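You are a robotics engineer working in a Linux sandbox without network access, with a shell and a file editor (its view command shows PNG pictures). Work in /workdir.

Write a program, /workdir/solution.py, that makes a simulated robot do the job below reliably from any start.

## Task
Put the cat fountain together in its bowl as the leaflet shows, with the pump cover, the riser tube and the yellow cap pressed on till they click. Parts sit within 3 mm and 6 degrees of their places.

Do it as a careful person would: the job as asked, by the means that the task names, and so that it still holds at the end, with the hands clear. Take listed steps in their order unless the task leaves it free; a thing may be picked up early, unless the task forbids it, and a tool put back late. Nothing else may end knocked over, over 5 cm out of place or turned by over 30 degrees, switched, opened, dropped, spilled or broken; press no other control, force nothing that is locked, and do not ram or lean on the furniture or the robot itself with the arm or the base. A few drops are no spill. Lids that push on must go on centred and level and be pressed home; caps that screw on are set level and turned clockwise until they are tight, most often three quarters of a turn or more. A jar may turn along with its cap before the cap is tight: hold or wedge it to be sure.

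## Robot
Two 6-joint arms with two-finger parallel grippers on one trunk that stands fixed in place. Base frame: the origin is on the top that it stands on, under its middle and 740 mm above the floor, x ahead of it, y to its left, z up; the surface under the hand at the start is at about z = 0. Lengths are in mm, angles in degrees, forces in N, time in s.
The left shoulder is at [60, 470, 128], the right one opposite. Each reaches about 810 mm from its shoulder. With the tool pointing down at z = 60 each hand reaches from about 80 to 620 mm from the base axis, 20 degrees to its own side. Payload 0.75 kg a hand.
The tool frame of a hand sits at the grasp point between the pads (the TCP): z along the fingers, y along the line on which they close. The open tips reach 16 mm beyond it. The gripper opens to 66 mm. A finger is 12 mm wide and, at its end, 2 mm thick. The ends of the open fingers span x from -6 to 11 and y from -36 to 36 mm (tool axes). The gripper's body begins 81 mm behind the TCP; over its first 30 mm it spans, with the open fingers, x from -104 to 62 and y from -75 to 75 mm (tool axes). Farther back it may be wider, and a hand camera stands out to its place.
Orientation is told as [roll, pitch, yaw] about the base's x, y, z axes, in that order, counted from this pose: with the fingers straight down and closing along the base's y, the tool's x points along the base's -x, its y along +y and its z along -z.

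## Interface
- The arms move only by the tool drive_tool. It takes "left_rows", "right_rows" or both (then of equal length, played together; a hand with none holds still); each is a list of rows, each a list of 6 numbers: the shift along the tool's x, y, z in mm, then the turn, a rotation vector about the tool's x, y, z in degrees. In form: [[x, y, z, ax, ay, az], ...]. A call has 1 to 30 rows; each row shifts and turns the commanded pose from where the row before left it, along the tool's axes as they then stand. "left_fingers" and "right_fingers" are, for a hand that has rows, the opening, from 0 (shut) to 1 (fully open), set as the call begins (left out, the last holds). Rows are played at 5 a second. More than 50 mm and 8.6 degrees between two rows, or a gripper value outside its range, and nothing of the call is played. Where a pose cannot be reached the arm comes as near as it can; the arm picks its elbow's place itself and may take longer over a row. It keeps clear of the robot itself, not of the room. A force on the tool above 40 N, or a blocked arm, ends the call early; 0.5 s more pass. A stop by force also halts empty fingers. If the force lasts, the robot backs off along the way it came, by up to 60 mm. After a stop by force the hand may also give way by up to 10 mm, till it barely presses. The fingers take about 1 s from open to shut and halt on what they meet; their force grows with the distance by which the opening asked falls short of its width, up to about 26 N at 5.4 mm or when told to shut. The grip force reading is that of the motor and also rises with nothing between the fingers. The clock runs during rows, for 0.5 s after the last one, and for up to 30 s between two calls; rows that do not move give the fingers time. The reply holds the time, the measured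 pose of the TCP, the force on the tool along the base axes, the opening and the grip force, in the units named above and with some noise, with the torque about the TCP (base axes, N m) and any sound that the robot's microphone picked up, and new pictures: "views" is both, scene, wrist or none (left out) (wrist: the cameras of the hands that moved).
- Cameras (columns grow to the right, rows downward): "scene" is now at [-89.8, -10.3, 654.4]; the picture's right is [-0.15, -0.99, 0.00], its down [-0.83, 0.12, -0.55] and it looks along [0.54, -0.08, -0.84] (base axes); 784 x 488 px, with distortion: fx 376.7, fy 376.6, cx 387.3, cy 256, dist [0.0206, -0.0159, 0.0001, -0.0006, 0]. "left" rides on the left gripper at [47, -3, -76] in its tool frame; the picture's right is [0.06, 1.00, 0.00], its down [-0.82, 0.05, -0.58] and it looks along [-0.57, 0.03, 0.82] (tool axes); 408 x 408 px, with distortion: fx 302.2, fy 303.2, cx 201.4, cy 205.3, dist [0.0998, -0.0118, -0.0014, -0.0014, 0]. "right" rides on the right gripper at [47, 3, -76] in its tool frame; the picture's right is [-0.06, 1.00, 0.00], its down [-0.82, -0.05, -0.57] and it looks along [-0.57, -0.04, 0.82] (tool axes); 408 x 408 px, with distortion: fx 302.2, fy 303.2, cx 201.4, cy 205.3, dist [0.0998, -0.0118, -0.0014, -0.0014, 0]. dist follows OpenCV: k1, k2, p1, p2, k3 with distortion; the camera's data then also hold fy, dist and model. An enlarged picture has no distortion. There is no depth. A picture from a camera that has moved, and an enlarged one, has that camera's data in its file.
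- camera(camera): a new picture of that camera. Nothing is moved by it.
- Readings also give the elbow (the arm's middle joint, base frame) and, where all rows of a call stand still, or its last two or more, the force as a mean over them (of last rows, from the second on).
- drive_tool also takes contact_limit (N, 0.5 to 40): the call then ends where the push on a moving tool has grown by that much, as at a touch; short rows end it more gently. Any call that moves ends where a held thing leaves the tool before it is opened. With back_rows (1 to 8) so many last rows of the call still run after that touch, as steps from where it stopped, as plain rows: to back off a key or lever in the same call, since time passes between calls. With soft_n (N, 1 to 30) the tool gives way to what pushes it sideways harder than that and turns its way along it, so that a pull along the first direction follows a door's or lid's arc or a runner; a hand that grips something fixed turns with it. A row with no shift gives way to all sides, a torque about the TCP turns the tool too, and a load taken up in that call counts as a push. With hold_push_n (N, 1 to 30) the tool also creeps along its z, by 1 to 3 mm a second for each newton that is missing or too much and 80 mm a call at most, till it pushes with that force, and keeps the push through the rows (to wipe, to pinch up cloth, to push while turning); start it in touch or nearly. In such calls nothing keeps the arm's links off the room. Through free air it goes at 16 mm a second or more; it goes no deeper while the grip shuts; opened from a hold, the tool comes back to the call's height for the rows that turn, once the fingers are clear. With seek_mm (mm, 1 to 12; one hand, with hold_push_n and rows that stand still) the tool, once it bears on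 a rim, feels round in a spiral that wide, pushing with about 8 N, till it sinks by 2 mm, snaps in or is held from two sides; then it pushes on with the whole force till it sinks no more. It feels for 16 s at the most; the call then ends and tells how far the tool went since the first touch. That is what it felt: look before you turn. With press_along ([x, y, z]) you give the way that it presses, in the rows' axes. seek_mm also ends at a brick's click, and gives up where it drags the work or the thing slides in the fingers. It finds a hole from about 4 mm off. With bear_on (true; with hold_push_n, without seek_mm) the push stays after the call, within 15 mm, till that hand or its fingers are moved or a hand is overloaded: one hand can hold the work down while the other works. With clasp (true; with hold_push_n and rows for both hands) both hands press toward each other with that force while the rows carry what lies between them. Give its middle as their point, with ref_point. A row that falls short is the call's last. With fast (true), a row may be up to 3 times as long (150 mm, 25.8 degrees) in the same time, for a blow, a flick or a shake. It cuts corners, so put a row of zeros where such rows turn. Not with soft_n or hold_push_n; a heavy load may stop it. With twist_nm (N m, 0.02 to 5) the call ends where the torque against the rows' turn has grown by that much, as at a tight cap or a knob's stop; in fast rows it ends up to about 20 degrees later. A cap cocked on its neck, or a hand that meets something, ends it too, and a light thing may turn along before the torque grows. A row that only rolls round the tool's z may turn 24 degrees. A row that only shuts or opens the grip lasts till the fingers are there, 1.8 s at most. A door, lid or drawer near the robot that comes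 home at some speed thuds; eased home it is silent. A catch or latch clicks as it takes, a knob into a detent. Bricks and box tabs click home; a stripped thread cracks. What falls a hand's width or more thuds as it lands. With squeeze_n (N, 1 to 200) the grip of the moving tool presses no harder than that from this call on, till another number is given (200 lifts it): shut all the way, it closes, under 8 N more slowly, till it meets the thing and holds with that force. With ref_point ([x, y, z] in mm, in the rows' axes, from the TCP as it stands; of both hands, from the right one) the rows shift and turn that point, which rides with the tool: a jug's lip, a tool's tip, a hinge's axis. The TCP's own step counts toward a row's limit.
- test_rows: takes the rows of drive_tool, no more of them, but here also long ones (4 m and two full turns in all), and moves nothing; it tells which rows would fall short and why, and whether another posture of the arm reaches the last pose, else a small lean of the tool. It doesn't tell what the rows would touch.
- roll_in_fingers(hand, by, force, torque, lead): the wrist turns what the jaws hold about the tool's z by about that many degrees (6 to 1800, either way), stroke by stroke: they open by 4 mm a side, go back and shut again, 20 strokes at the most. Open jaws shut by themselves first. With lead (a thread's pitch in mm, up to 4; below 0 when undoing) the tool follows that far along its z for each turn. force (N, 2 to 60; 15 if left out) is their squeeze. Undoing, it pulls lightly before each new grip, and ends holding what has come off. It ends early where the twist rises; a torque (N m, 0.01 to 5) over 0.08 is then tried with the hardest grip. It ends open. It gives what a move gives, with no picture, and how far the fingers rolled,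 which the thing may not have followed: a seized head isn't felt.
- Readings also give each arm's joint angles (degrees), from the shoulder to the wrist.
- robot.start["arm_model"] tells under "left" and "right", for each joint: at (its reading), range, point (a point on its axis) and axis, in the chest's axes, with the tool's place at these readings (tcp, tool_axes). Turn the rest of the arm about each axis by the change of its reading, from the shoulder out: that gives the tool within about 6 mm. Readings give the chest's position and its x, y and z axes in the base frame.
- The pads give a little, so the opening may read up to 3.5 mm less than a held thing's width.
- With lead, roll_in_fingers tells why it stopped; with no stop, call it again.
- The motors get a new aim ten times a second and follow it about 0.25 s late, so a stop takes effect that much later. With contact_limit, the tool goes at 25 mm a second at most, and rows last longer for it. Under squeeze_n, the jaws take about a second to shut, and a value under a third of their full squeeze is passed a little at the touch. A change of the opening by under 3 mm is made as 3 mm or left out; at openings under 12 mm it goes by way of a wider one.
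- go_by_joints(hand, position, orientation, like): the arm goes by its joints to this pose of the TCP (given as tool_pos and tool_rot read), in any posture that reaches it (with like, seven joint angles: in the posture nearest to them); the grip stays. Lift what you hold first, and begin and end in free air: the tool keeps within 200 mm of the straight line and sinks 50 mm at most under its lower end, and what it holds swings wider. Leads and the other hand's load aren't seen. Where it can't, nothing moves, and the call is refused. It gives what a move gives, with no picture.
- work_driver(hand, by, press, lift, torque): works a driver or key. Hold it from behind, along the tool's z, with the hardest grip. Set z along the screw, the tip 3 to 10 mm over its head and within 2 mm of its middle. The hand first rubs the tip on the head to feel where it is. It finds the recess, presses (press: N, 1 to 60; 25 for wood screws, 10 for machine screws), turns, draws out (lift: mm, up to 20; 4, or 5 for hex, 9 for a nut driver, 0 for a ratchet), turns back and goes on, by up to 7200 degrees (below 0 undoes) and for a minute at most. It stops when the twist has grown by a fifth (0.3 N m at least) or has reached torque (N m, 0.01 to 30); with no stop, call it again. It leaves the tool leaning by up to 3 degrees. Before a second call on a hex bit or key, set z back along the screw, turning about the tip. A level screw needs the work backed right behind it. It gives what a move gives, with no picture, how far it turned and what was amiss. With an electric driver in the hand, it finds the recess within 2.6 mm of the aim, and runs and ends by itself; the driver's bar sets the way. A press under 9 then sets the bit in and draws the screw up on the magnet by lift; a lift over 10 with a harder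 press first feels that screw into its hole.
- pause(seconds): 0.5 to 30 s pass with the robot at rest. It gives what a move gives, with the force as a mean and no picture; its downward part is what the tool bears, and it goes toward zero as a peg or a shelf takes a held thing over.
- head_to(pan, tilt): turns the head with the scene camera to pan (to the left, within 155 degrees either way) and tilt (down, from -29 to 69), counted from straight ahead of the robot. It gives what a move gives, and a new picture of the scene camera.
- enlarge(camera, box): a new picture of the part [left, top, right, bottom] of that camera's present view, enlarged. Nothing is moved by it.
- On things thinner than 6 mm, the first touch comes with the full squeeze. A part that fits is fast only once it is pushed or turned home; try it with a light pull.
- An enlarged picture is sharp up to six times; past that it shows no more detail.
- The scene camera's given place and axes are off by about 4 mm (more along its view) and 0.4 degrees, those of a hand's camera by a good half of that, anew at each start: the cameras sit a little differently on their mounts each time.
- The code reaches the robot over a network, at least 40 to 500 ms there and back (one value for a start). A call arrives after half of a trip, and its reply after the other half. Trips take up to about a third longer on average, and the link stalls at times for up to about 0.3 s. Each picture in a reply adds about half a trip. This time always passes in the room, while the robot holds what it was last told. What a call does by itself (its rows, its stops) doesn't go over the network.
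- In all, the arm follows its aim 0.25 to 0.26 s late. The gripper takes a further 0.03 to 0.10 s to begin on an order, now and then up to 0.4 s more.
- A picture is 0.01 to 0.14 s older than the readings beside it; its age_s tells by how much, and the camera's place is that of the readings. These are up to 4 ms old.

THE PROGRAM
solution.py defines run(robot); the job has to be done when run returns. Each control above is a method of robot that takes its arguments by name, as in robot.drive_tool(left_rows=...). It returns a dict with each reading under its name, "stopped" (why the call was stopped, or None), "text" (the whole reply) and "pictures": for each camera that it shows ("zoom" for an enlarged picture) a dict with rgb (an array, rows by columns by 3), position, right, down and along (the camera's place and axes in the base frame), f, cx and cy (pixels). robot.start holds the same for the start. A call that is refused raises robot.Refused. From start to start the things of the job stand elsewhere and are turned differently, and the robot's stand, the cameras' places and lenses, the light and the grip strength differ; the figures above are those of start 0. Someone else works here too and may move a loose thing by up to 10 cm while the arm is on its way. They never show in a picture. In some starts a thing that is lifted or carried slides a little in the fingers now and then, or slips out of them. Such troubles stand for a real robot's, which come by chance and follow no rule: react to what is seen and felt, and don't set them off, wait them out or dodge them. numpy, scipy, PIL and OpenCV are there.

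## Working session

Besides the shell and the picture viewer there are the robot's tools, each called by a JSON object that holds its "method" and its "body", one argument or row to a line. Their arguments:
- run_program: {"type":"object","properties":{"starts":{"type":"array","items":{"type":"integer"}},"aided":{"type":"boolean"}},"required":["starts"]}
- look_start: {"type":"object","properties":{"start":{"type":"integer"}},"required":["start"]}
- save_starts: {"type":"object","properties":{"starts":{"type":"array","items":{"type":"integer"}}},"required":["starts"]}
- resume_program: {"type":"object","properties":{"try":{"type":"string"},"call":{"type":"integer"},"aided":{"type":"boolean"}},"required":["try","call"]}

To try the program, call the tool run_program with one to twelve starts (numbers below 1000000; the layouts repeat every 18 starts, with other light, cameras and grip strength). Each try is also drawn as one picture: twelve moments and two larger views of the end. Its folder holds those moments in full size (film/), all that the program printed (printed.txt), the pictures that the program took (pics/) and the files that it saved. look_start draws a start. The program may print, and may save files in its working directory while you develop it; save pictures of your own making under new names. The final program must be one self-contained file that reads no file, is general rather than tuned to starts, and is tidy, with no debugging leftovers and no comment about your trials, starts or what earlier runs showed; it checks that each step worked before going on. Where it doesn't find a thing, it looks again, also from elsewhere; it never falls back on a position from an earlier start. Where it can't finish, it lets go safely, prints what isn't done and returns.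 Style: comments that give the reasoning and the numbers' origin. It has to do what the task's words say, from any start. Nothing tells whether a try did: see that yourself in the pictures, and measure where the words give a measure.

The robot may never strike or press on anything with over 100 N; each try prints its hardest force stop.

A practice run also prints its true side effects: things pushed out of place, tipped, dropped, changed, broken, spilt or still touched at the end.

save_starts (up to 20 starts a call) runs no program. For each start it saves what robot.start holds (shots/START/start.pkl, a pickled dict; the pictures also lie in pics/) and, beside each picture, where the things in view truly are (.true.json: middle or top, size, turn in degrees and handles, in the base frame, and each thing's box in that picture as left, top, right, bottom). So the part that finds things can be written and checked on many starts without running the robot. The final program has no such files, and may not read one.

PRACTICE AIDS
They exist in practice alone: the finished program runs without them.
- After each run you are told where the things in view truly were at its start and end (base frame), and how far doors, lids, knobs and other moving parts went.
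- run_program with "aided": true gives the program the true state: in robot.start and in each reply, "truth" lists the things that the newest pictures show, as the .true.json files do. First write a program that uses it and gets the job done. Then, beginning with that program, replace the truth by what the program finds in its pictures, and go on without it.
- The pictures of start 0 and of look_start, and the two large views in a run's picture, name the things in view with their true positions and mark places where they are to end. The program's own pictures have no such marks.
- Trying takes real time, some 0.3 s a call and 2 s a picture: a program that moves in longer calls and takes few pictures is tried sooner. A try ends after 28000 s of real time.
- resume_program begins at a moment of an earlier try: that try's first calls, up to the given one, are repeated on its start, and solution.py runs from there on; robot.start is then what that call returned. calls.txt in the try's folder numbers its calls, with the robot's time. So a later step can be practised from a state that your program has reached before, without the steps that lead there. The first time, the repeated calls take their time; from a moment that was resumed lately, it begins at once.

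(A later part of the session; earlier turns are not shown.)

{"method": "run_program", "body": {
  "starts": [0],
  "aided": true
}}

```text
start 0: the program crashed; ended at 6 s after 3 calls; force stops 0; side effects: none; picture: runs/002_start0/film.png
truly, at the start (base frame, mm): fountain bowl middle [368.0, -74.0, 36.0], turned -87.0 degrees; fountain pump middle [241.0, -288.0, 11.0], turned -16.0 degrees; impeller middle [191.0, -210.0, 11.0], turned 10.0 degrees; foam sleeve middle [184.0, -106.0, 13.0], turned -62.0 degrees; filter carrier middle [437.0, 135.0, 11.0], turned 111.0 degrees; filter cartridge middle [481.0, -553.0, 10.0], turned 11.0 degrees; filter cartridge middle [372.0, 339.0, 10.0], turned -84.0 degrees; drinking dish middle [426.0, -290.0, 11.0], turned -99.0 degrees; fountain flower middle [261.0, -509.0, 9.0], turned -154.0 degrees; pump cover middle [277.0, -393.0, 12.0], turned 56.0 degrees; riser tube middle [271.0, 227.0, 50.0], turned -82.0 degrees; bubbler cap middle [227.0, 34.0, 8.0], turned 86.0 degrees; drying holder middle [275.0, 202.0, 14.0], turned -82.0 degrees; leaflet middle [672.0, -25.0, 133.0], turned -94.0 degrees
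truly, at the end (base frame, mm): fountain bowl middle [368.0, -74.0, 36.0], turned -87.0 degrees; fountain pump middle [241.0, -288.0, 11.0], turned -16.0 degrees; impeller middle [191.0, -210.0, 11.0], turned 10.0 degrees; foam sleeve middle [184.0, -106.0, 13.0], turned -62.0 degrees; filter carrier middle [437.0, 135.0, 11.0], turned 111.0 degrees; filter cartridge middle [481.0, -553.0, 10.0], turned 11.0 degrees; filter cartridge middle [372.0, 339.0, 10.0], turned -84.0 degrees; drinking dish middle [426.0, -290.0, 11.0], turned -99.0 degrees; fountain flower middle [261.0, -509.0, 9.0], turned -154.0 degrees; pump cover middle [277.0, -393.0, 12.0], turned 56.0 degrees; riser tube middle [271.0, 227.0, 50.0], turned -82.0 degrees; bubbler cap middle [227.0, 34.0, 8.0], turned 86.0 degrees; drying holder middle [275.0, 202.0, 14.0], turned -82.0 degrees
ft_wrist_force', 'left_wrist_torque', 'left_gripper_width', 'left_gripper_force', 'left_joint angles', 'left_elbow', 'right_tool_pos', 'right_tool_rot', 'right_wrist_force', 'right_wrist_torque', 'right_gripper_width', 'right_gripper_force', 'right_joint angles', 'right_elbow', 'chest position', 'chest axes', 'head pan, tilt', 'truth', 'pictures'])
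[{'name': 'fountain bowl', 'centre': [368.0, -74.0, 36.0], 'size': [172.0, 172.0, 72.0], 'yaw': -87.0, 'tilt': 0, 'foot_top_z': [0.0, 72.0]}, {'name': 'fountain pump', 'centre': [241.0, -288.0, 11.0], 'size': [46.0, 46.0, 22.0], 'yaw': -16.0, 'tilt': 0, 'foot_top_z': [0.0, 22.0]}, {'name': 'impeller', 'centre': [191.0, -210.0, 11.0], 'size': [21.0, 21.0, 22.0], 'yaw': 10.0, 'tilt': 0, 'foot_top_z': [0.0, 22.0]}, {'name': 'foam sleeve', 'centre': [184.0, -106.0, 13.0], 'size': [59.0, 59.0, 26.0], 'yaw': -62.0, 'tilt': 0, 'foot_top_z': [0.0, 26.0]}, {'name': 'filter carrier', 'centre': [437.0, 135.0, 11.0], 'size': [158.0, 158.0, 22.0], 'yaw': 111.0, 'tilt': 0, 'foot_top_z': [0.0, 22.0]}, {'name': 'filter cartridge', 'centre': [481.0, -553.0, 10.0], 'size': [147.0, 70.0, 19.0], 'yaw': 11.0, 'tilt': 0, 'foot_top_z': [0.0, 19.0]}, {'name': 'filter cartridge', 'centre': [372.0, 339.0, 10.0], 'size': [147.0, 70.0, 19.0], 'yaw': -84.0, 'tilt': 0, 'foot_top_z': [0.0, 19.0]}, {'name': 'drinking dish', 'centre': [426.0, -290.0, 11.0], 'size': [170.0, 170.0, 22.0], 'yaw': -99.0, 'tilt': 0, 'foot_top_z': [0.0, 22.0]}, {'name': 'fountain flower', 'centre': [261.0, -509.0, 9.0], 'size': [55.0, 49.0, 18.0], 'yaw': -154.0, 'tilt': 0, 'foot_top_z': [0.0, 18.0]}, {'name': 'pump cover', 'centre': [277.0, -393.0, 12.0], 'size': [46.0, 46.0, 24.0], 'yaw': 56.0, 'tilt': 0, 'foot_top_z': [0.0, 24.0]}, {'name': 'riser tube', 'centre': [271.0, 227.0, 50.0], 'size': [15.0, 15.0, 76.0], 'yaw': -82.0, 'tilt': 0, 'foot_top_z': [12.0, 88.0]}, {'name': 'bubbler cap', 'centre': [227.0, 34.0, 8.0], 'size': [23.0, 23.0, 16.0], 'yaw': 86.0, 'tilt': 0, 'foot_top_z': [0.0, 16.0]}, {'name': 'drying holder', 'centre': [275.0, 202.0, 14.0], 'size': [110.0, 44.0, 28.0], 'yaw': -82.0, 'tilt': 0, 'foot_top_z': [0.0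, 28.0]}]
Traceback (most recent call last):
  File "solution.py", line 12, in run
    b=t['box']
      ~^^^^^^^
KeyError: 'box'
```

```bash
cd /workdir; ls -R runs; cat runs/002_start0/printed.txt | cut -c1-300 | head -80; cat runs/002_start0/calls.txt
```

```text
runs:
002_start0

runs/002_start0:
calls.txt
film
film.png
pics
printed.txt
solution.py

runs/002_start0/film:
00_0s.png
01_0s.png
02_0s.png
03_5s.png
04_5s.png
05_5s.png
06_5s.png
07_5s.png
08_5s.png
09_6s.png
10_6s.png
11_6s.png

runs/002_start0/pics:
000_left.json
000_left.png
000_right.json
000_right.png
000_scene.json
000_scene.png
003_scene.json
003_scene.png
clock: 2.2
left_tool_pos: [301.6, 448.3, 246.6]
left_tool_rot: [0.1, 1.0, -0.1]
left_wrist_force: [1.4, -0.4, 1.0]
left_wrist_torque: [0.03, 0.04, 0.06]
left_gripper_width: 66.0
left_gripper_force: 0.0
left_joint angles: [5.1, -21.3, 0.0, 108.0, 0.0, 94.3, 4.9]
left_elbow: [7.1, 475.0, 429.1]
right_tool_pos: [293.4, -196.8, 270.4]
right_tool_rot: [-0.8, 0.7, 0.2]
right_wrist_force: [-0.3, 0.4, -0.2]
right_wrist_torque: [0.01, -0.06, -0.03]
right_gripper_width: 66.0
right_gripper_force: 0.2
right_joint angles: [49.4, 1.3, 0.0, 80.4, 0.1, 99.4, 49.2]
right_elbow: [102.9, -419.9, 427.1]
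chest position: [0.2, -0.1, 128.0]
chest axes: [[1.0, 0.0001, 0.0], [-0.0001, 1.0, 0.0], [0.0, 0.0, 1.0]]
head pan, tilt: [-8.4, 56.8]
clock: 4.0
left_tool_pos: [301.3, 448.3, 246.3]
left_tool_rot: [0.1, 1.0, -0.2]
left_wrist_force: [1.3, -0.3, 1.2]
left_wrist_torque: [0.0, 0.01, 0.05]
left_gripper_width: 66.0
left_gripper_force: 0.1
left_joint angles: [5.1, -21.3, 0.0, 108.1, 0.0, 94.3, 4.9]
left_elbow: [7.1, 475.0, 429.1]
right_tool_pos: [303.0, -448.7, 295.9]
right_tool_rot: [0.0, 0.9, 0.2]
right_wrist_force: [1.9, 0.8, 1.2]
right_wrist_torque: [0.04, -0.02, -0.03]
right_gripper_width: 66.0
right_gripper_force: 0.0
right_joint angles: [4.9, -19.8, 0.0, 97.3, 0.1, 103.5, 4.7]
right_elbow: [14.9, -474.1, 430.0]
chest position: [0.2, -0.1, 128.0]
chest axes: [[1.0, 0.0, 0.0], [0.0, 1.0, 0.0], [0.0, 0.0, 1.0]]
head pan, tilt: [-8.4, 56.8]
clock: 5.3
left_tool_pos: [301.2, 448.4, 246.2]
left_tool_rot: [0.1, 1.0, -0.2]
left_wrist_force: [1.6, 0.4, 0.6]
left_wrist_torque: [0.0, 0.05, 0.06]
left_gripper_width: 66.0
left_gripper_force: 0.1
left_joint angles: [5.1, -21.3, 0.0, 108.2, 0.0, 94.3, 4.9]
left_elbow: [6.1, 475.0, 429.1]
right_tool_pos: [302.7, -448.7, 295.6]
right_tool_rot: [0.0, 1.0, 0.2]
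right_wrist_force: [2.4, 0.2, 2.6]
right_wrist_torque: [0.02, -0.01, -0.01]
right_gripper_width: 66.0
right_gripper_force: 0.0
right_joint angles: [4.9, -19.8, 0.0, 97.3, 0.1, 103.5, 4.7]
right_elbow: [14.0, -474.0, 429.9]
chest position: [0.2, -0.1, 128.0]
chest axes: [[1.0, 0.0, 0.0], [0.0, 1.0, 0.0], [0.0, 0.0, 1.0]]
head pan, tilt: [-1.9, 40.1]
dict_keys(['stopped', 'text', 'clock', 'left_tool_pos', 'left_tool_rot', 'left_wrist_force', 'left_wrist_torque', 'left_gripper_width', 'left_gripper_force', 'left_joint angles', 'left_elbow', 'right_tool_pos', 'right_tool_rot', 'right_wrist_force', 'right_wrist_torque', 'right_gripper_width', 'righ
[{'name': 'fountain bowl', 'centre': [368.0, -74.0, 36.0], 'size': [172.0, 172.0, 72.0], 'yaw': -87.0, 'tilt': 0, 'foot_top_z': [0.0, 72.0]}, {'name': 'fountain pump', 'centre': [241.0, -288.0, 11.0], 'size': [46.0, 46.0, 22.0], 'yaw': -16.0, 'tilt': 0, 'foot_top_z': [0.0, 22.0]}, {'name': 'impeller
Traceback (most recent call last):
  File "solution.py", line 12, in run
    b=t['box']
      ~^^^^^^^
KeyError: 'box'
1 2.2 s go_by_joints
2 4.0 s go_by_joints
3 5.3 s head_to
```

View /workdir/runs/002_start0/film.png

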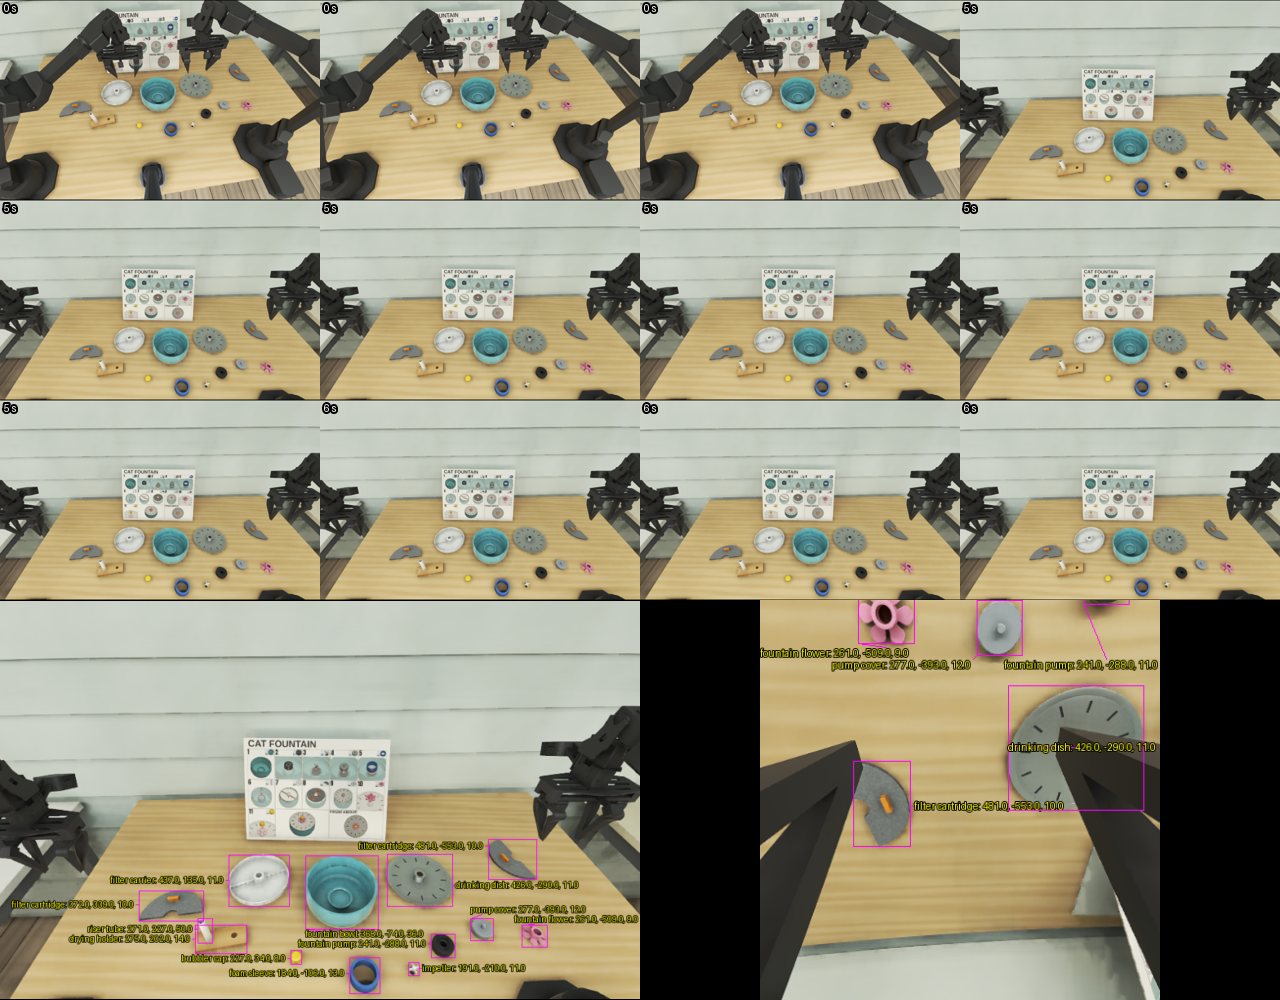

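```bash
cd /workdir; cat > solution.py <<'EOF'
import numpy as np, pickle
from PIL import Image
def run(robot):
    r=robot.go_by_joints(hand='left',position=[300,450,250],orientation=[0,0,0])
    r=robot.go_by_joints(hand='right',position=[300,-450,300],orientation=[0,0,0])
    r=robot.head_to(pan=-2,tilt=40)
    p=r['pictures']['scene']
    def proj(X):
        d=np.array(X)-p['position']; z=d@p['along']
        return np.array([p['cx']+p['f']*(d@p['right'])/z,p['cy']+p['f']*(d@p['down'])/z])
    b=[295,165,482,298]
    l,tp,rr,bt=b
    z=robot.enlarge(camera='scene',box=b); print(z['text']); print({k:(v if k!='rgb' else v.shape) for k,v in z['pictures']['zoom'].items()})
    w,h=(rr-l)/2,(bt-tp)/2
    for i in range(2):
        for j in range(2):
            robot.enlarge(camera='scene',box=[int(l+i*w-8),int(tp+j*h-8),int(l+i*w+w+8),int(tp+j*h+h+8)])
    for t in r['truth']:
        if t['name']!='leaflet':
            cx,cy=proj(t['centre'])
            s=max(max(t['size'])*0.55,50)/2+6
            print(t['name'])
            z=robot.enlarge(camera='scene',box=[int(cx-s),int(cy-s),int(cx+s),int(min(487,cy+s))])
            print({k:(v if k!='rgb' else v.shape) for k,v in z['pictures']['zoom'].items()})
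EOF
```

```text
(no output)
```

{"method": "run_program", "body": {
  "starts": [0],
  "aided": true
}}

```text
start 0: the program ran to its end; ended at 11 s after 21 calls; force stops 0; side effects: none; picture: runs/003_start0/film.png
truly, at the start (base frame, mm): fountain bowl middle [368.0, -74.0, 36.0], turned -87.0 degrees; fountain pump middle [241.0, -288.0, 11.0], turned -16.0 degrees; impeller middle [191.0, -210.0, 11.0], turned 10.0 degrees; foam sleeve middle [184.0, -106.0, 13.0], turned -62.0 degrees; filter carrier middle [437.0, 135.0, 11.0], turned 111.0 degrees; filter cartridge middle [481.0, -553.0, 10.0], turned 11.0 degrees; filter cartridge middle [372.0, 339.0, 10.0], turned -84.0 degrees; drinking dish middle [426.0, -290.0, 11.0], turned -99.0 degrees; fountain flower middle [261.0, -509.0, 9.0], turned -154.0 degrees; pump cover middle [277.0, -393.0, 12.0], turned 56.0 degrees; riser tube middle [271.0, 227.0, 50.0], turned -82.0 degrees; bubbler cap middle [227.0, 34.0, 8.0], turned 86.0 degrees; drying holder middle [275.0, 202.0, 14.0], turned -82.0 degrees; leaflet middle [672.0, -25.0, 133.0], turned -94.0 degrees
truly, at the end (base frame, mm): fountain bowl middle [368.0, -74.0, 36.0], turned -87.0 degrees; fountain pump middle [241.0, -288.0, 11.0], turned -16.0 degrees; impeller middle [191.0, -210.0, 11.0], turned 10.0 degrees; foam sleeve middle [184.0, -106.0, 13.0], turned -62.0 degrees; filter carrier middle [437.0, 135.0, 11.0], turned 111.0 degrees; filter cartridge middle [481.0, -553.0, 10.0], turned 11.0 degrees; filter cartridge middle [372.0, 339.0, 10.0], turned -84.0 degrees; drinking dish middle [426.0, -290.0, 11.0], turned -99.0 degrees; fountain flower middle [261.0, -509.0, 9.0], turned -154.0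 degrees; pump cover middle [277.0, -393.0, 12.0], turned 56.0 degrees; riser tube middle [271.0, 227.0, 50.0], turned -82.0 degrees; bubbler cap middle [227.0, 34.0, 8.0], turned 86.0 degrees; drying holder middle [275.0, 202.0, 14.0], turned -82.0 degrees
.1, 'cx': -80.2, 'cy': -1464.6, 'age_s': 0.041, 'rgb': (488, 784, 3)}
filter carrier
{'position': array([-74.1,  -2.9, 677.4]), 'right': array([-0.0337, -0.9994,  0.    ]), 'down': array([-0.6431,  0.0217, -0.7655]), 'along': array([ 0.765 , -0.0258, -0.6435]), 'f': 1863.6, 'cx': 746.1, 'cy': -172.9, 'age_s': 0.031, 'rgb': (488, 784, 3)}
filter cartridge
{'position': array([-74.1,  -2.9, 677.4]), 'right': array([-0.0337, -0.9994,  0.    ]), 'down': array([-0.6431,  0.0217, -0.7655]), 'along': array([ 0.765 , -0.0258, -0.6435]), 'f': 2005.9, 'cx': -828.0, 'cy': -79.2, 'age_s': 0.055, 'rgb': (488, 784, 3)}
filter cartridge
{'position': array([-74.1,  -2.9, 677.4]), 'right': array([-0.0337, -0.9994,  0.    ]), 'down': array([-0.6431,  0.0217, -0.7655]), 'along': array([ 0.765 , -0.0258, -0.6435]), 'f': 1987.4, 'cx': 1318.6, 'cy': -351.5, 'age_s': 0.025, 'rgb': (488, 784, 3)}
drinking dish
{'position': array([-74.1,  -2.9, 677.4]), 'right': array([-0.0337, -0.9994,  0.    ]), 'down': array([-0.6431,  0.0217, -0.7655]), 'along': array([ 0.765 , -0.0258, -0.6435]), 'f': 1757.3, 'cx': -183.6, 'cy': -144.3, 'age_s': 0.029, 'rgb': (488, 784, 3)}
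fountain flower
{'position': array([-74.1,  -2.9, 677.4]), 'right': array([-0.0337, -0.9994,  0.    ]), 'down': array([-0.6431,  0.0217, -0.7655]), 'along': array([ 0.765 , -0.0258, -0.6435]), 'f': 2975.7, 'cx': -1696.6, 'cy': -958.0, 'age_s': 0.042, 'rgb': (488, 784, 3)}
pump cover
{'position': array([-74.1,  -2.9, 677.4]), 'right': array([-0.0337, -0.9994,  0.    ]), 'down': array([-0.6431,  0.0217, -0.7655]), 'along': array([ 0.765 , -0.0258, -0.6435]), 'f': 2979.8, 'cx': -1188.1, 'cy': -904.6, 'age_s': 0.053, 'rgb': (488, 784, 3)}
riser tube
{'position': array([-74.1,  -2.9, 677.4]), 'right': array([-0.0337, -0.9994,  0.    ]), 'down': array([-0.6431,  0.0217, -0.7655]), 'along': array([ 0.765 , -0.0258, -0.6435]), 'f': 2983.9, 'cx': 1481.0, 'cy': -930.2, 'age_s': 0.053, 'rgb': (488, 784, 3)}
bubbler cap
{'position': array([-74.1,  -2.9, 677.4]), 'right': array([-0.0337, -0.9994,  0.    ]), 'down': array([-0.6431,  0.0217, -0.7655]), 'along': array([ 0.765 , -0.0258, -0.6435]), 'f': 2992.2, 'cx': 607.6, 'cy': -1195.3, 'age_s': 0.047, 'rgb': (488, 784, 3)}
drying holder
{'position': array([-74.1,  -2.9, 677.4]), 'right': array([-0.0337, -0.9994,  0.    ]), 'down': array([-0.6431,  0.0217, -0.7655]), 'along': array([ 0.765 , -0.0258, -0.6435]), 'f': 2567.8, 'cx': 1197.3, 'cy': -820.9, 'age_s': 0.05, 'rgb': (488, 784, 3)}
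```

```bash
cd /workdir; ls runs/003_start0/pics; head -c 1500 runs/003_start0/printed.txt; cat runs/003_start0/calls.txt
```

```text
000_left.json
000_left.png
000_right.json
000_right.png
000_scene.json
000_scene.png
003_scene.json
003_scene.png
004_zoom.json
004_zoom.png
005_zoom.json
005_zoom.png
006_zoom.json
006_zoom.png
007_zoom.json
007_zoom.png
008_zoom.json
008_zoom.png
009_zoom.json
009_zoom.png
010_zoom.json
010_zoom.png
011_zoom.json
011_zoom.png
012_zoom.json
012_zoom.png
013_zoom.json
013_zoom.png
014_zoom.json
014_zoom.png
015_zoom.json
015_zoom.png
016_zoom.json
016_zoom.png
017_zoom.json
017_zoom.png
018_zoom.json
018_zoom.png
019_zoom.json
019_zoom.png
020_zoom.json
020_zoom.png
021_zoom.json
021_zoom.png
3.67 times; it has an f, cx and cy of its own
{'position': array([-74.1,  -2.9, 677.4]), 'right': array([-0.0337, -0.9994,  0.    ]), 'down': array([-0.6431,  0.0217, -0.7655]), 'along': array([ 0.765 , -0.0258, -0.6435]), 'f': 1383.6, 'cx': 387.3, 'cy': 334.0, 'age_s': 0.048, 'rgb': (488, 784, 3)}
fountain bowl
{'position': array([-74.1,  -2.9, 677.4]), 'right': array([-0.0337, -0.9994,  0.    ]), 'down': array([-0.6431,  0.0217, -0.7655]), 'along': array([ 0.765 , -0.0258, -0.6435]), 'f': 1741.6, 'cx': 264.0, 'cy': -226.3, 'age_s': 0.033, 'rgb': (488, 784, 3)}
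fountain pump
{'position': array([-74.1,  -2.9, 677.4]), 'right': array([-0.0337, -0.9994,  0.    ]), 'down': array([-0.6431,  0.0217, -0.7655]), 'along': array([ 0.765 , -0.0258, -0.6435]), 'f': 2983.9, 'cx': -804.4, 'cy': -1072.2, 'age_s': 0.023, 'rgb': (488, 784, 3)}
impeller
{'position': array([-74.1,  -2.9, 677.4]), 'right': array([-0.0337, -0.9994,  0.    ]), 'down': array([-0.6431,  0.0217, -0.7655]), 'along': array([ 0.765 , -0.0258, -0.6435]), 'f': 2988.0, 'cx': -529.7, 'cy': -1318.3, 'age_s': 0.05, 'rgb': (488, 784, 3)}
foam sleeve
{'position': array([-74.1,  -2.9, 677.4]), 'right': array([-0.0337, -0.9994,  0.    ]), 'down': array([-0.6431,  0.0217, -0.7655]), 'along': array([ 0.765 , -0.0258, -0.6435]), 'f': 3201.1, 'cx': -80.2, 'cy': -1464.6, 'age_s': 0.041, 'rgb': (488, 784, 3)}
filter carrier
{'position': array([-74.1,  -2.9, 677.4]), 'right': array([-0.0337, -0.9994,  0.    ]), 'down': array([-0.6431, 1 2.2 s go_by_joints
2 4.0 s go_by_joints
3 5.3 s head_to
4 5.6 s enlarge
5 5.9 s enlarge
6 6.2 s enlarge
7 6.5 s enlarge
8 6.8 s enlarge
9 7.1 s enlarge
10 7.4 s enlarge
11 7.6 s enlarge
12 7.9 s enlarge
13 8.2 s enlarge
14 8.5 s enlarge
15 8.8 s enlarge
16 9.0 s enlarge
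17 9.4 s enlarge
18 9.7 s enlarge
19 10.0 s enlarge
20 10.3 s enlarge
21 10.6 s enlarge
```

View /workdir/runs/003_start0/pics/004_zoom.png

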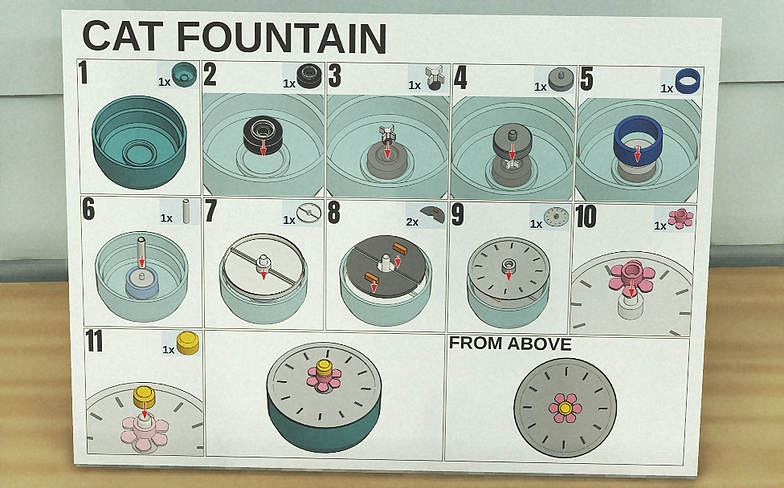

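```bash
cd /workdir; python3 -c "
from PIL import Image
W=Image.new('RGB',(784*2,488*2))
for k,(i,j) in zip([5,6,7,8],[(0,0),(0,1),(1,0),(1,1)]):
    W.paste(Image.open(f'runs/003_start0/pics/{k:03d}_zoom.png'),(i*784,j*488))
W.save('pics/a.png')
W=Image.new('RGB',(488*4,488*4))
for n,k in enumerate(range(9,22)):
    W.paste(Image.open(f'runs/003_start0/pics/{k:03d}_zoom.png').crop((148,0,636,488)),((n%4)*488,(n//4)*488))
W.save('pics/b.png')
"
```

```text
(no output)
```

View /workdir/pics/a.png

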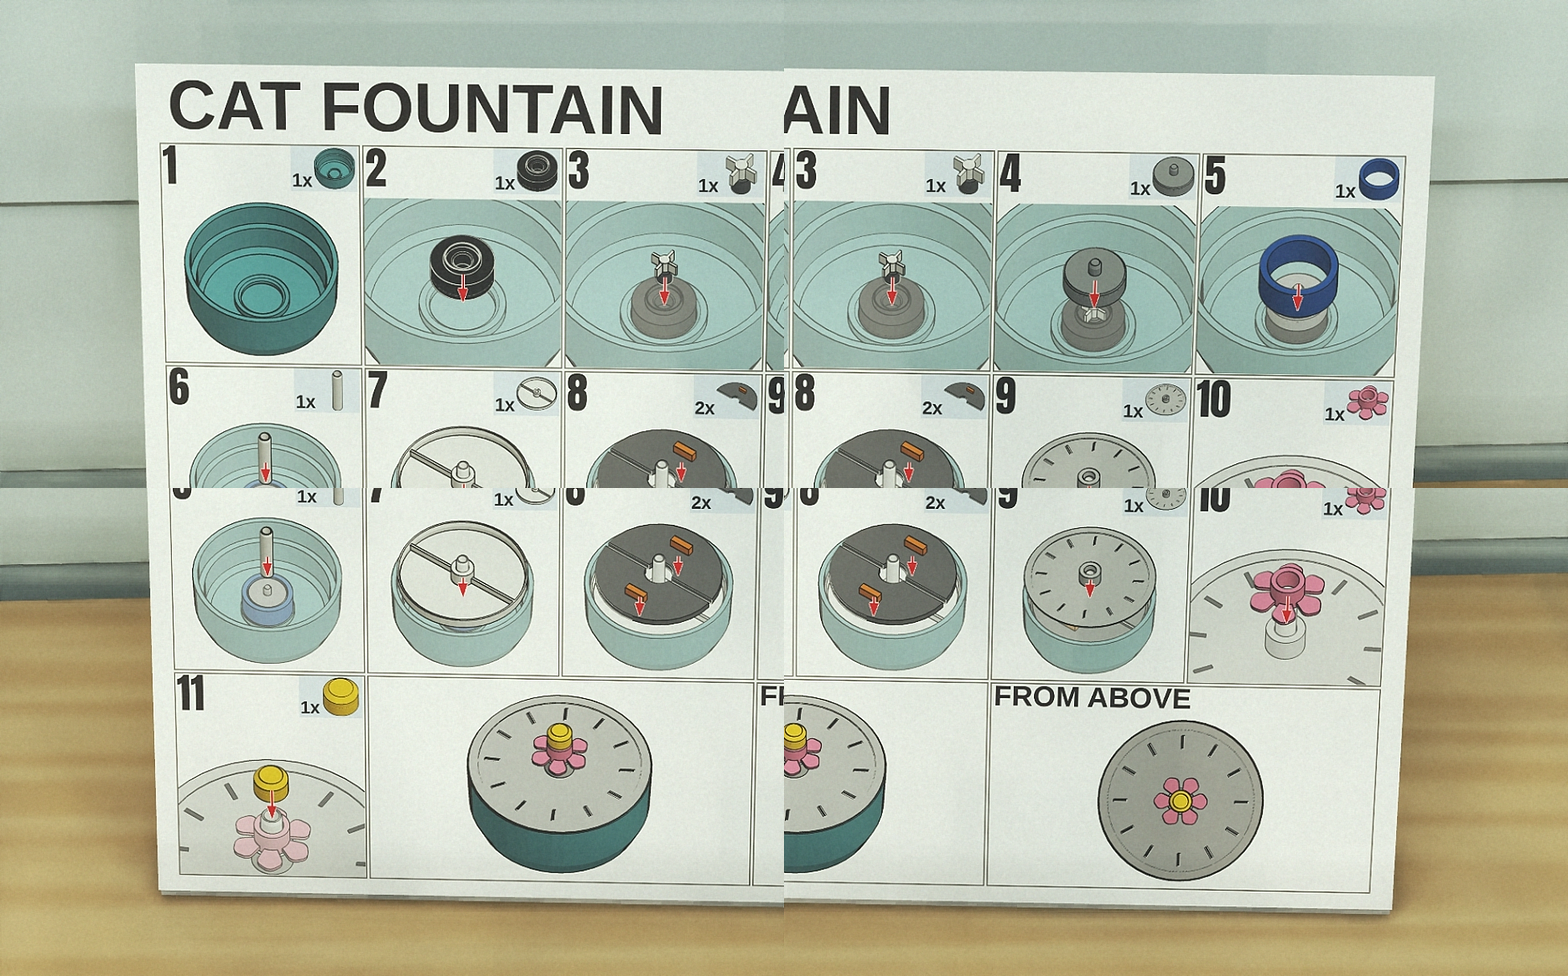

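View /workdir/pics/b.png

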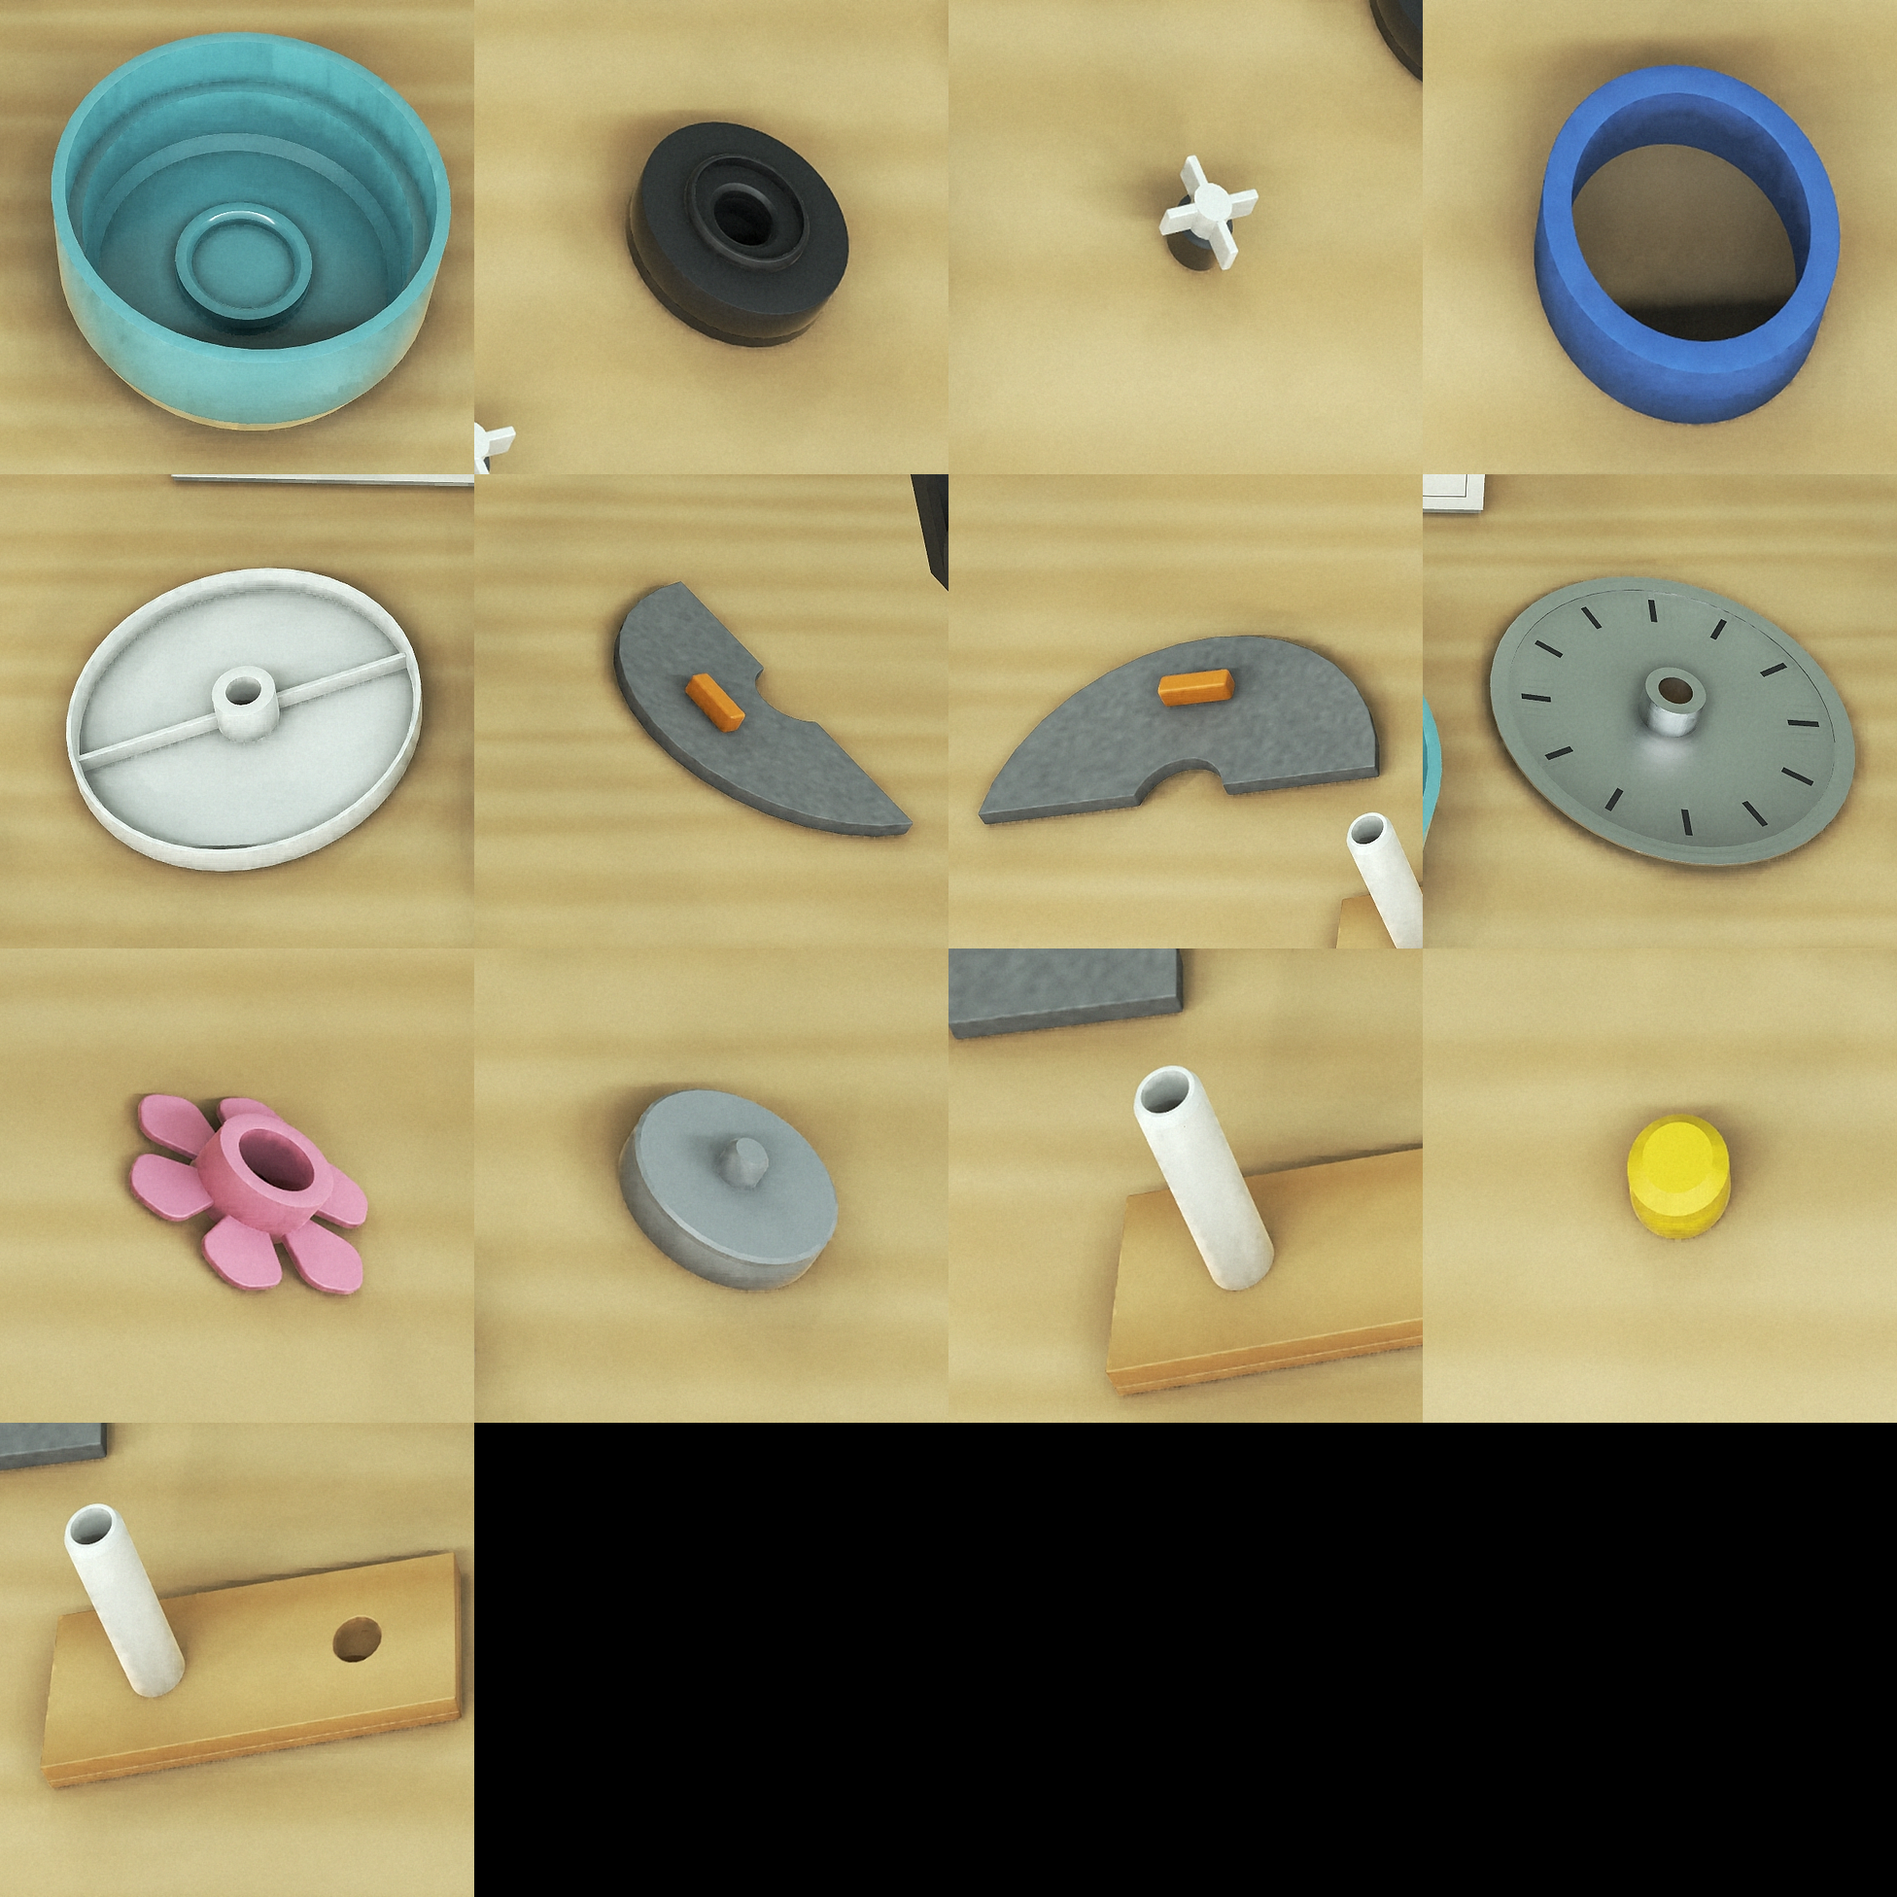

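```bash
cd /workdir; cat > dev/base.py <<'EOF'
import numpy as np, pickle, cv2, time
from scipy.spatial.transform import Rotation as Rot
R0=np.diag([-1.,1.,-1.])
def rpy2R(a): return Rot.from_euler('xyz',a,degrees=True).as_matrix()@R0
def R2rpy(R): return Rot.from_matrix(R@R0.T).as_euler('xyz',degrees=True)
def rv(v): return Rot.from_rotvec(np.radians(v)).as_matrix()
def logr(R): return np.degrees(Rot.from_matrix(R).as_rotvec())
SH={'left':np.array([60,470,128.]),'right':np.array([60,-470,128.])}
def orient(hand,p,lean=0,turn=0):
    az=np.degrees(np.arctan2(*(np.array(p)-SH[hand])[1::-1]))
    return rv([0,0,az])@rv([0,-lean,0])@rv([0,0,turn])@R0
class Log:
    def __init__(s,robot):
        s.robot=robot; s.start=robot.start; s.Refused=robot.Refused; s.log=[('start',{},s.strip(robot.start))]; s.n=0
    def strip(s,r):
        r=dict(r); r['pictures']={k:{a:b for a,b in p.items() if a!='rgb'} for k,p in r.get('pictures',{}).items()}; return r
    def __getattr__(s,name):
        def f(**kw):
            s.n+=1
            try: r=getattr(s.robot,name)(**kw)
            except s.Refused as e:
                s.log.append((name,kw,{'refused':str(e)})); raise
            s.log.append((name,kw,s.strip(r))); return r
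        return f
    def save(s): pickle.dump(s.log,open('log.pkl','wb'))
class A:
    def __init__(s,robot,hand):
        s.r=robot; s.h=hand; s.last=robot.start
        s.p,s.R=s.read()
    def read(s): return np.array(s.last[s.h+'_tool_pos']),rpy2R(s.last[s.h+'_tool_rot'])
    def jump(s,p,R):
        s.last=s.r.go_by_joints(hand=s.h,position=list(map(float,p)),orientation=R2rpy(R).tolist()); s.p=np.array(p,float); s.R=R; return s.last
    def rows(s,p,R,step=30,astep=6):
        p=np.array(p,float); w=logr(s.R.T@R)
        n=int(max(1,np.ceil(np.linalg.norm(p-s.p)/step),np.ceil(np.linalg.norm(w)/astep)))
        out=[]
        for i in range(n):
            Ri=s.R@rv(w*i/n); out.append(list(Ri.T@(p-s.p)/n)+list(w/n))
        s.p=p; s.R=R
        return out
    def drive(s,rows,fingers=None,**kw):
        kw[s.h+'_rows']=[[float(x) for x in r] for r in rows]
        if fingers is not None: kw[s.h+'_fingers']=fingers
        s.last=s.r.drive_tool(**kw); return s.last
    def go(s,p,R=None,step=30,wait=0,**kw):
        rows=s.rows(p,s.R if R is None else R,step)+[[0]*6]*wait
        while len(rows)>30: s.drive(rows[:30]); rows=rows[30:]
        return s.drive(rows,**kw)
    def show(s,tag=''):
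        p,R=s.read()
        print(tag,'t',s.last['clock'],'err',np.round(p-s.p,1),np.round(logr(R@s.R.T),1),'q',s.last[s.h+'_joint angles'],'F',s.last[s.h+'_wrist_force'],s.last['stopped'])
EOF
cat > dev/e1.py <<'EOF'
def run(robot):
    robot=Log(robot)
    try:
        L=A(robot,'left'); Rr=A(robot,'right')
        L.jump([300,450,250],R0)
        p=np.array([368,-74,130.]); R=orient('right',p)
        Rr.jump(p,R); Rr.show('jump')
        for i in range(3): Rr.go(p,wait=3); Rr.show('wait')
        rad=-R[:,0]; tan=R[:,1]
        for name,ax in (('rad',rad),('tan',tan),('z',np.array([0,0,1.]))):
            for d in [1,2,3,4,6,8,10,9,8,7,6,4,2,0,-2,-4,-8,-6,-4,-2,0]:
                Rr.go(p+ax*d); Rr.show(f'{name} {d}'); print('     at',round(float((Rr.read()[0]-p)@ax),1))
        for name,ax in (('rrad',rad),('rtan',tan),('rz',np.array([0,0,1.]))):
            for d in [1,2,4,3,2,1,0,-2,0]:
                Rr.go(p,rv(ax*d)@R); Rr.show(f'{name} {d}')
    finally: robot.save()
EOF
cat dev/base.py dev/e1.py > solution.py
```

```text
(no output)
```

{"method": "run_program", "body": {
  "starts": [0]
}}

```text
start 0: the program ran to its end; ended at 90 s after 95 calls; force stops 0; side effects: none; picture: runs/004_start0/film.png
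truly, at the start (base frame, mm): fountain bowl middle [368.0, -74.0, 36.0], turned -87.0 degrees; fountain pump middle [241.0, -288.0, 11.0], turned -16.0 degrees; impeller middle [191.0, -210.0, 11.0], turned 10.0 degrees; foam sleeve middle [184.0, -106.0, 13.0], turned -62.0 degrees; filter carrier middle [437.0, 135.0, 11.0], turned 111.0 degrees; filter cartridge middle [481.0, -553.0, 10.0], turned 11.0 degrees; filter cartridge middle [372.0, 339.0, 10.0], turned -84.0 degrees; drinking dish middle [426.0, -290.0, 11.0], turned -99.0 degrees; fountain flower middle [261.0, -509.0, 9.0], turned -154.0 degrees; pump cover middle [277.0, -393.0, 12.0], turned 56.0 degrees; riser tube middle [271.0, 227.0, 50.0], turned -82.0 degrees; bubbler cap middle [227.0, 34.0, 8.0], turned 86.0 degrees; drying holder middle [275.0, 202.0, 14.0], turned -82.0 degrees; leaflet middle [672.0, -25.0, 133.0], turned -94.0 degrees
truly, at the end (base frame, mm): fountain bowl middle [368.0, -74.0, 36.0], turned -87.0 degrees; fountain pump middle [241.0, -288.0, 11.0], turned -16.0 degrees; impeller middle [191.0, -210.0, 11.0], turned 10.0 degrees; foam sleeve middle [184.0, -106.0, 13.0], turned -62.0 degrees; filter carrier middle [437.0, 135.0, 11.0], turned 111.0 degrees; filter cartridge middle [481.0, -553.0, 10.0], turned 11.0 degrees; filter cartridge middle [372.0, 339.0, 10.0], turned -84.0 degrees; drinking dish middle [426.0, -290.0, 11.0], turned -99.0 degrees; fountain flower middle [261.0, -509.0, 9.0], turned -154.0 degrees; pump cover middle [277.0, -393.0, 12.0], turned 56.0 degrees; riser tube middle [271.0, 227.0, 50.0], turned -82.0 degrees; bubbler cap middle [227.0, 34.0, 8.0], turned 86.0 degrees; leaflet middle [672.0, -25.0, 133.0], turned -94.0 degrees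; drying holder middle [275.0, 202.0, 14.0], turned -82.0 degrees
[-0.9  1.2 -0.2] q [51.6, 31.2, 0.0, 65.7, 0.4, 84.7, -0.3] F [-0.3, -1.0, -0.9] None
rrad -2 t 72.2 err [  0.9  -4.1 -11.5] [-1.1  1.  -0. ] q [52.5, 31.2, 0.0, 65.6, -1.8, 84.8, 0.6] F [-0.7, -1.5, -0.5] None
rrad 0 t 73.2 err [ -3.4  -0.9 -11.5] [-1.3  0.8  0.1] q [52.5, 31.2, 0.0, 65.6, -0.2, 84.8, 0.3] F [-0.7, -1.7, -1.2] None
rtan 1 t 74.0 err [-3.7 -1.3 -9. ] [-1.2  0.8  0.1] q [52.4, 31.8, 0.0, 64.2, -0.1, 86.5, 0.2] F [-3.1, -3.3, -0.8] None
rtan 2 t 74.9 err [-3.8 -1.6 -9.3] [-1.1  0.9  0.2] q [52.4, 32.5, 0.0, 63.1, 0.0, 87.9, 0.1] F [-2.6, -4.4, -2.0] None
rtan 4 t 75.9 err [-3.4 -2.6 -9.5] [-1.1  0.6  0.2] q [52.3, 34.0, 0.0, 60.7, -0.2, 90.7, 0.0] F [-2.7, -4.2, -1.3] None
rtan 3 t 77.0 err [ -1.7   0.2 -11.2] [-1.2  0.7  0.2] q [52.3, 34.0, 0.0, 60.8, -0.2, 89.6, 0.0] F [0.9, -0.1, 0.7] None
rtan 2 t 77.8 err [ -1.    0.3 -16.4] [-1.9  1.2  0.2] q [52.3, 34.0, 0.0, 61.8, -0.2, 88.4, 0.0] F [2.5, 3.2, 0.6] None
rtan 1 t 78.7 err [ -1.3   0.6 -17.8] [-1.6  1.1  0.2] q [52.3, 33.2, 0.0, 63.6, -0.1, 86.3, 0.0] F [3.5, 4.4, 0.2] None
rtan 0 t 79.6 err [ -1.1   0.7 -17.9] [-1.9  1.3  0.2] q [52.4, 32.6, 0.0, 64.5, -0.1, 85.2, 0.0] F [2.7, 4.6, 0.7] None
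rtan -2 t 80.5 err [ -1.3   0.4 -17.3] [-2.   1.3  0.2] q [52.4, 31.1, 0.0, 67.0, -0.2, 82.4, 0.0] F [2.8, 4.9, 0.2] None
rtan 0 t 81.3 err [ -3.8  -2.1 -11.3] [-1.2  0.8  0.3] q [52.3, 31.0, 0.0, 66.0, -0.1, 84.7, -0.1] F [-2.2, -3.7, -1.1] None
rz 1 t 82.2 err [ -4.   -1.9 -10.3] [-1.2  1.  -0.1] q [52.3, 31.0, 0.0, 65.8, 0.1, 84.8, -0.7] F [-1.7, -3.4, -1.3] None
rz 2 t 83.1 err [-3.1 -1.  -9.7] [-1.   0.7 -0.2] q [52.3, 31.0, 0.0, 65.7, 0.0, 84.6, -1.6] F [-0.7, -0.3, 0.4] None
rz 4 t 84.1 err [-3.5 -1.7 -9.5] [-1.3  1.  -0.1] q [52.3, 31.0, 0.0, 65.6, 0.0, 85.0, -3.7] F [-3.1, -4.3, -2.0] None
rz 3 t 85.1 err [-3.1 -1.6 -9.4] [-1.2  0.9  0.5] q [52.3, 31.0, 0.0, 65.6, 0.0, 85.0, -3.3] F [-3.3, -2.7, -1.6] None
rz 2 t 86.0 err [-2.2 -0.5 -9.1] [-0.9  0.6  0.7] q [52.3, 31.0, 0.0, 65.5, -0.1, 84.7, -2.5] F [0.7, 1.2, 0.6] None
rz 1 t 86.8 err [-2.3 -0.6 -9.2] [-0.9  0.6  0.4] q [52.3, 31.0, 0.0, 65.5, -0.1, 84.7, -1.2] F [-0.9, -0.4, 0.5] None
rz 0 t 87.7 err [-2.2 -0.6 -9.2] [-1.   0.7  0.7] q [52.3, 31.0, 0.0, 65.5, -0.1, 84.7, -0.5] F [0.2, -0.4, -0.3] None
rz -2 t 88.6 err [-3.  -1.8 -9.2] [-1.2  0.9  0.5] q [52.3, 31.0, 0.0, 65.5, -0.1, 85.0, 1.7] F [-2.8, -2.5, -0.6] None
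rz 0 t 89.5 err [-3.3 -1.4 -9.2] [-1.1  1.  -0.1] q [52.3, 31.0, 0.0, 65.5, 0.1, 85.0, 0.2] F [-0.8, -2.3, -1.3] None
```

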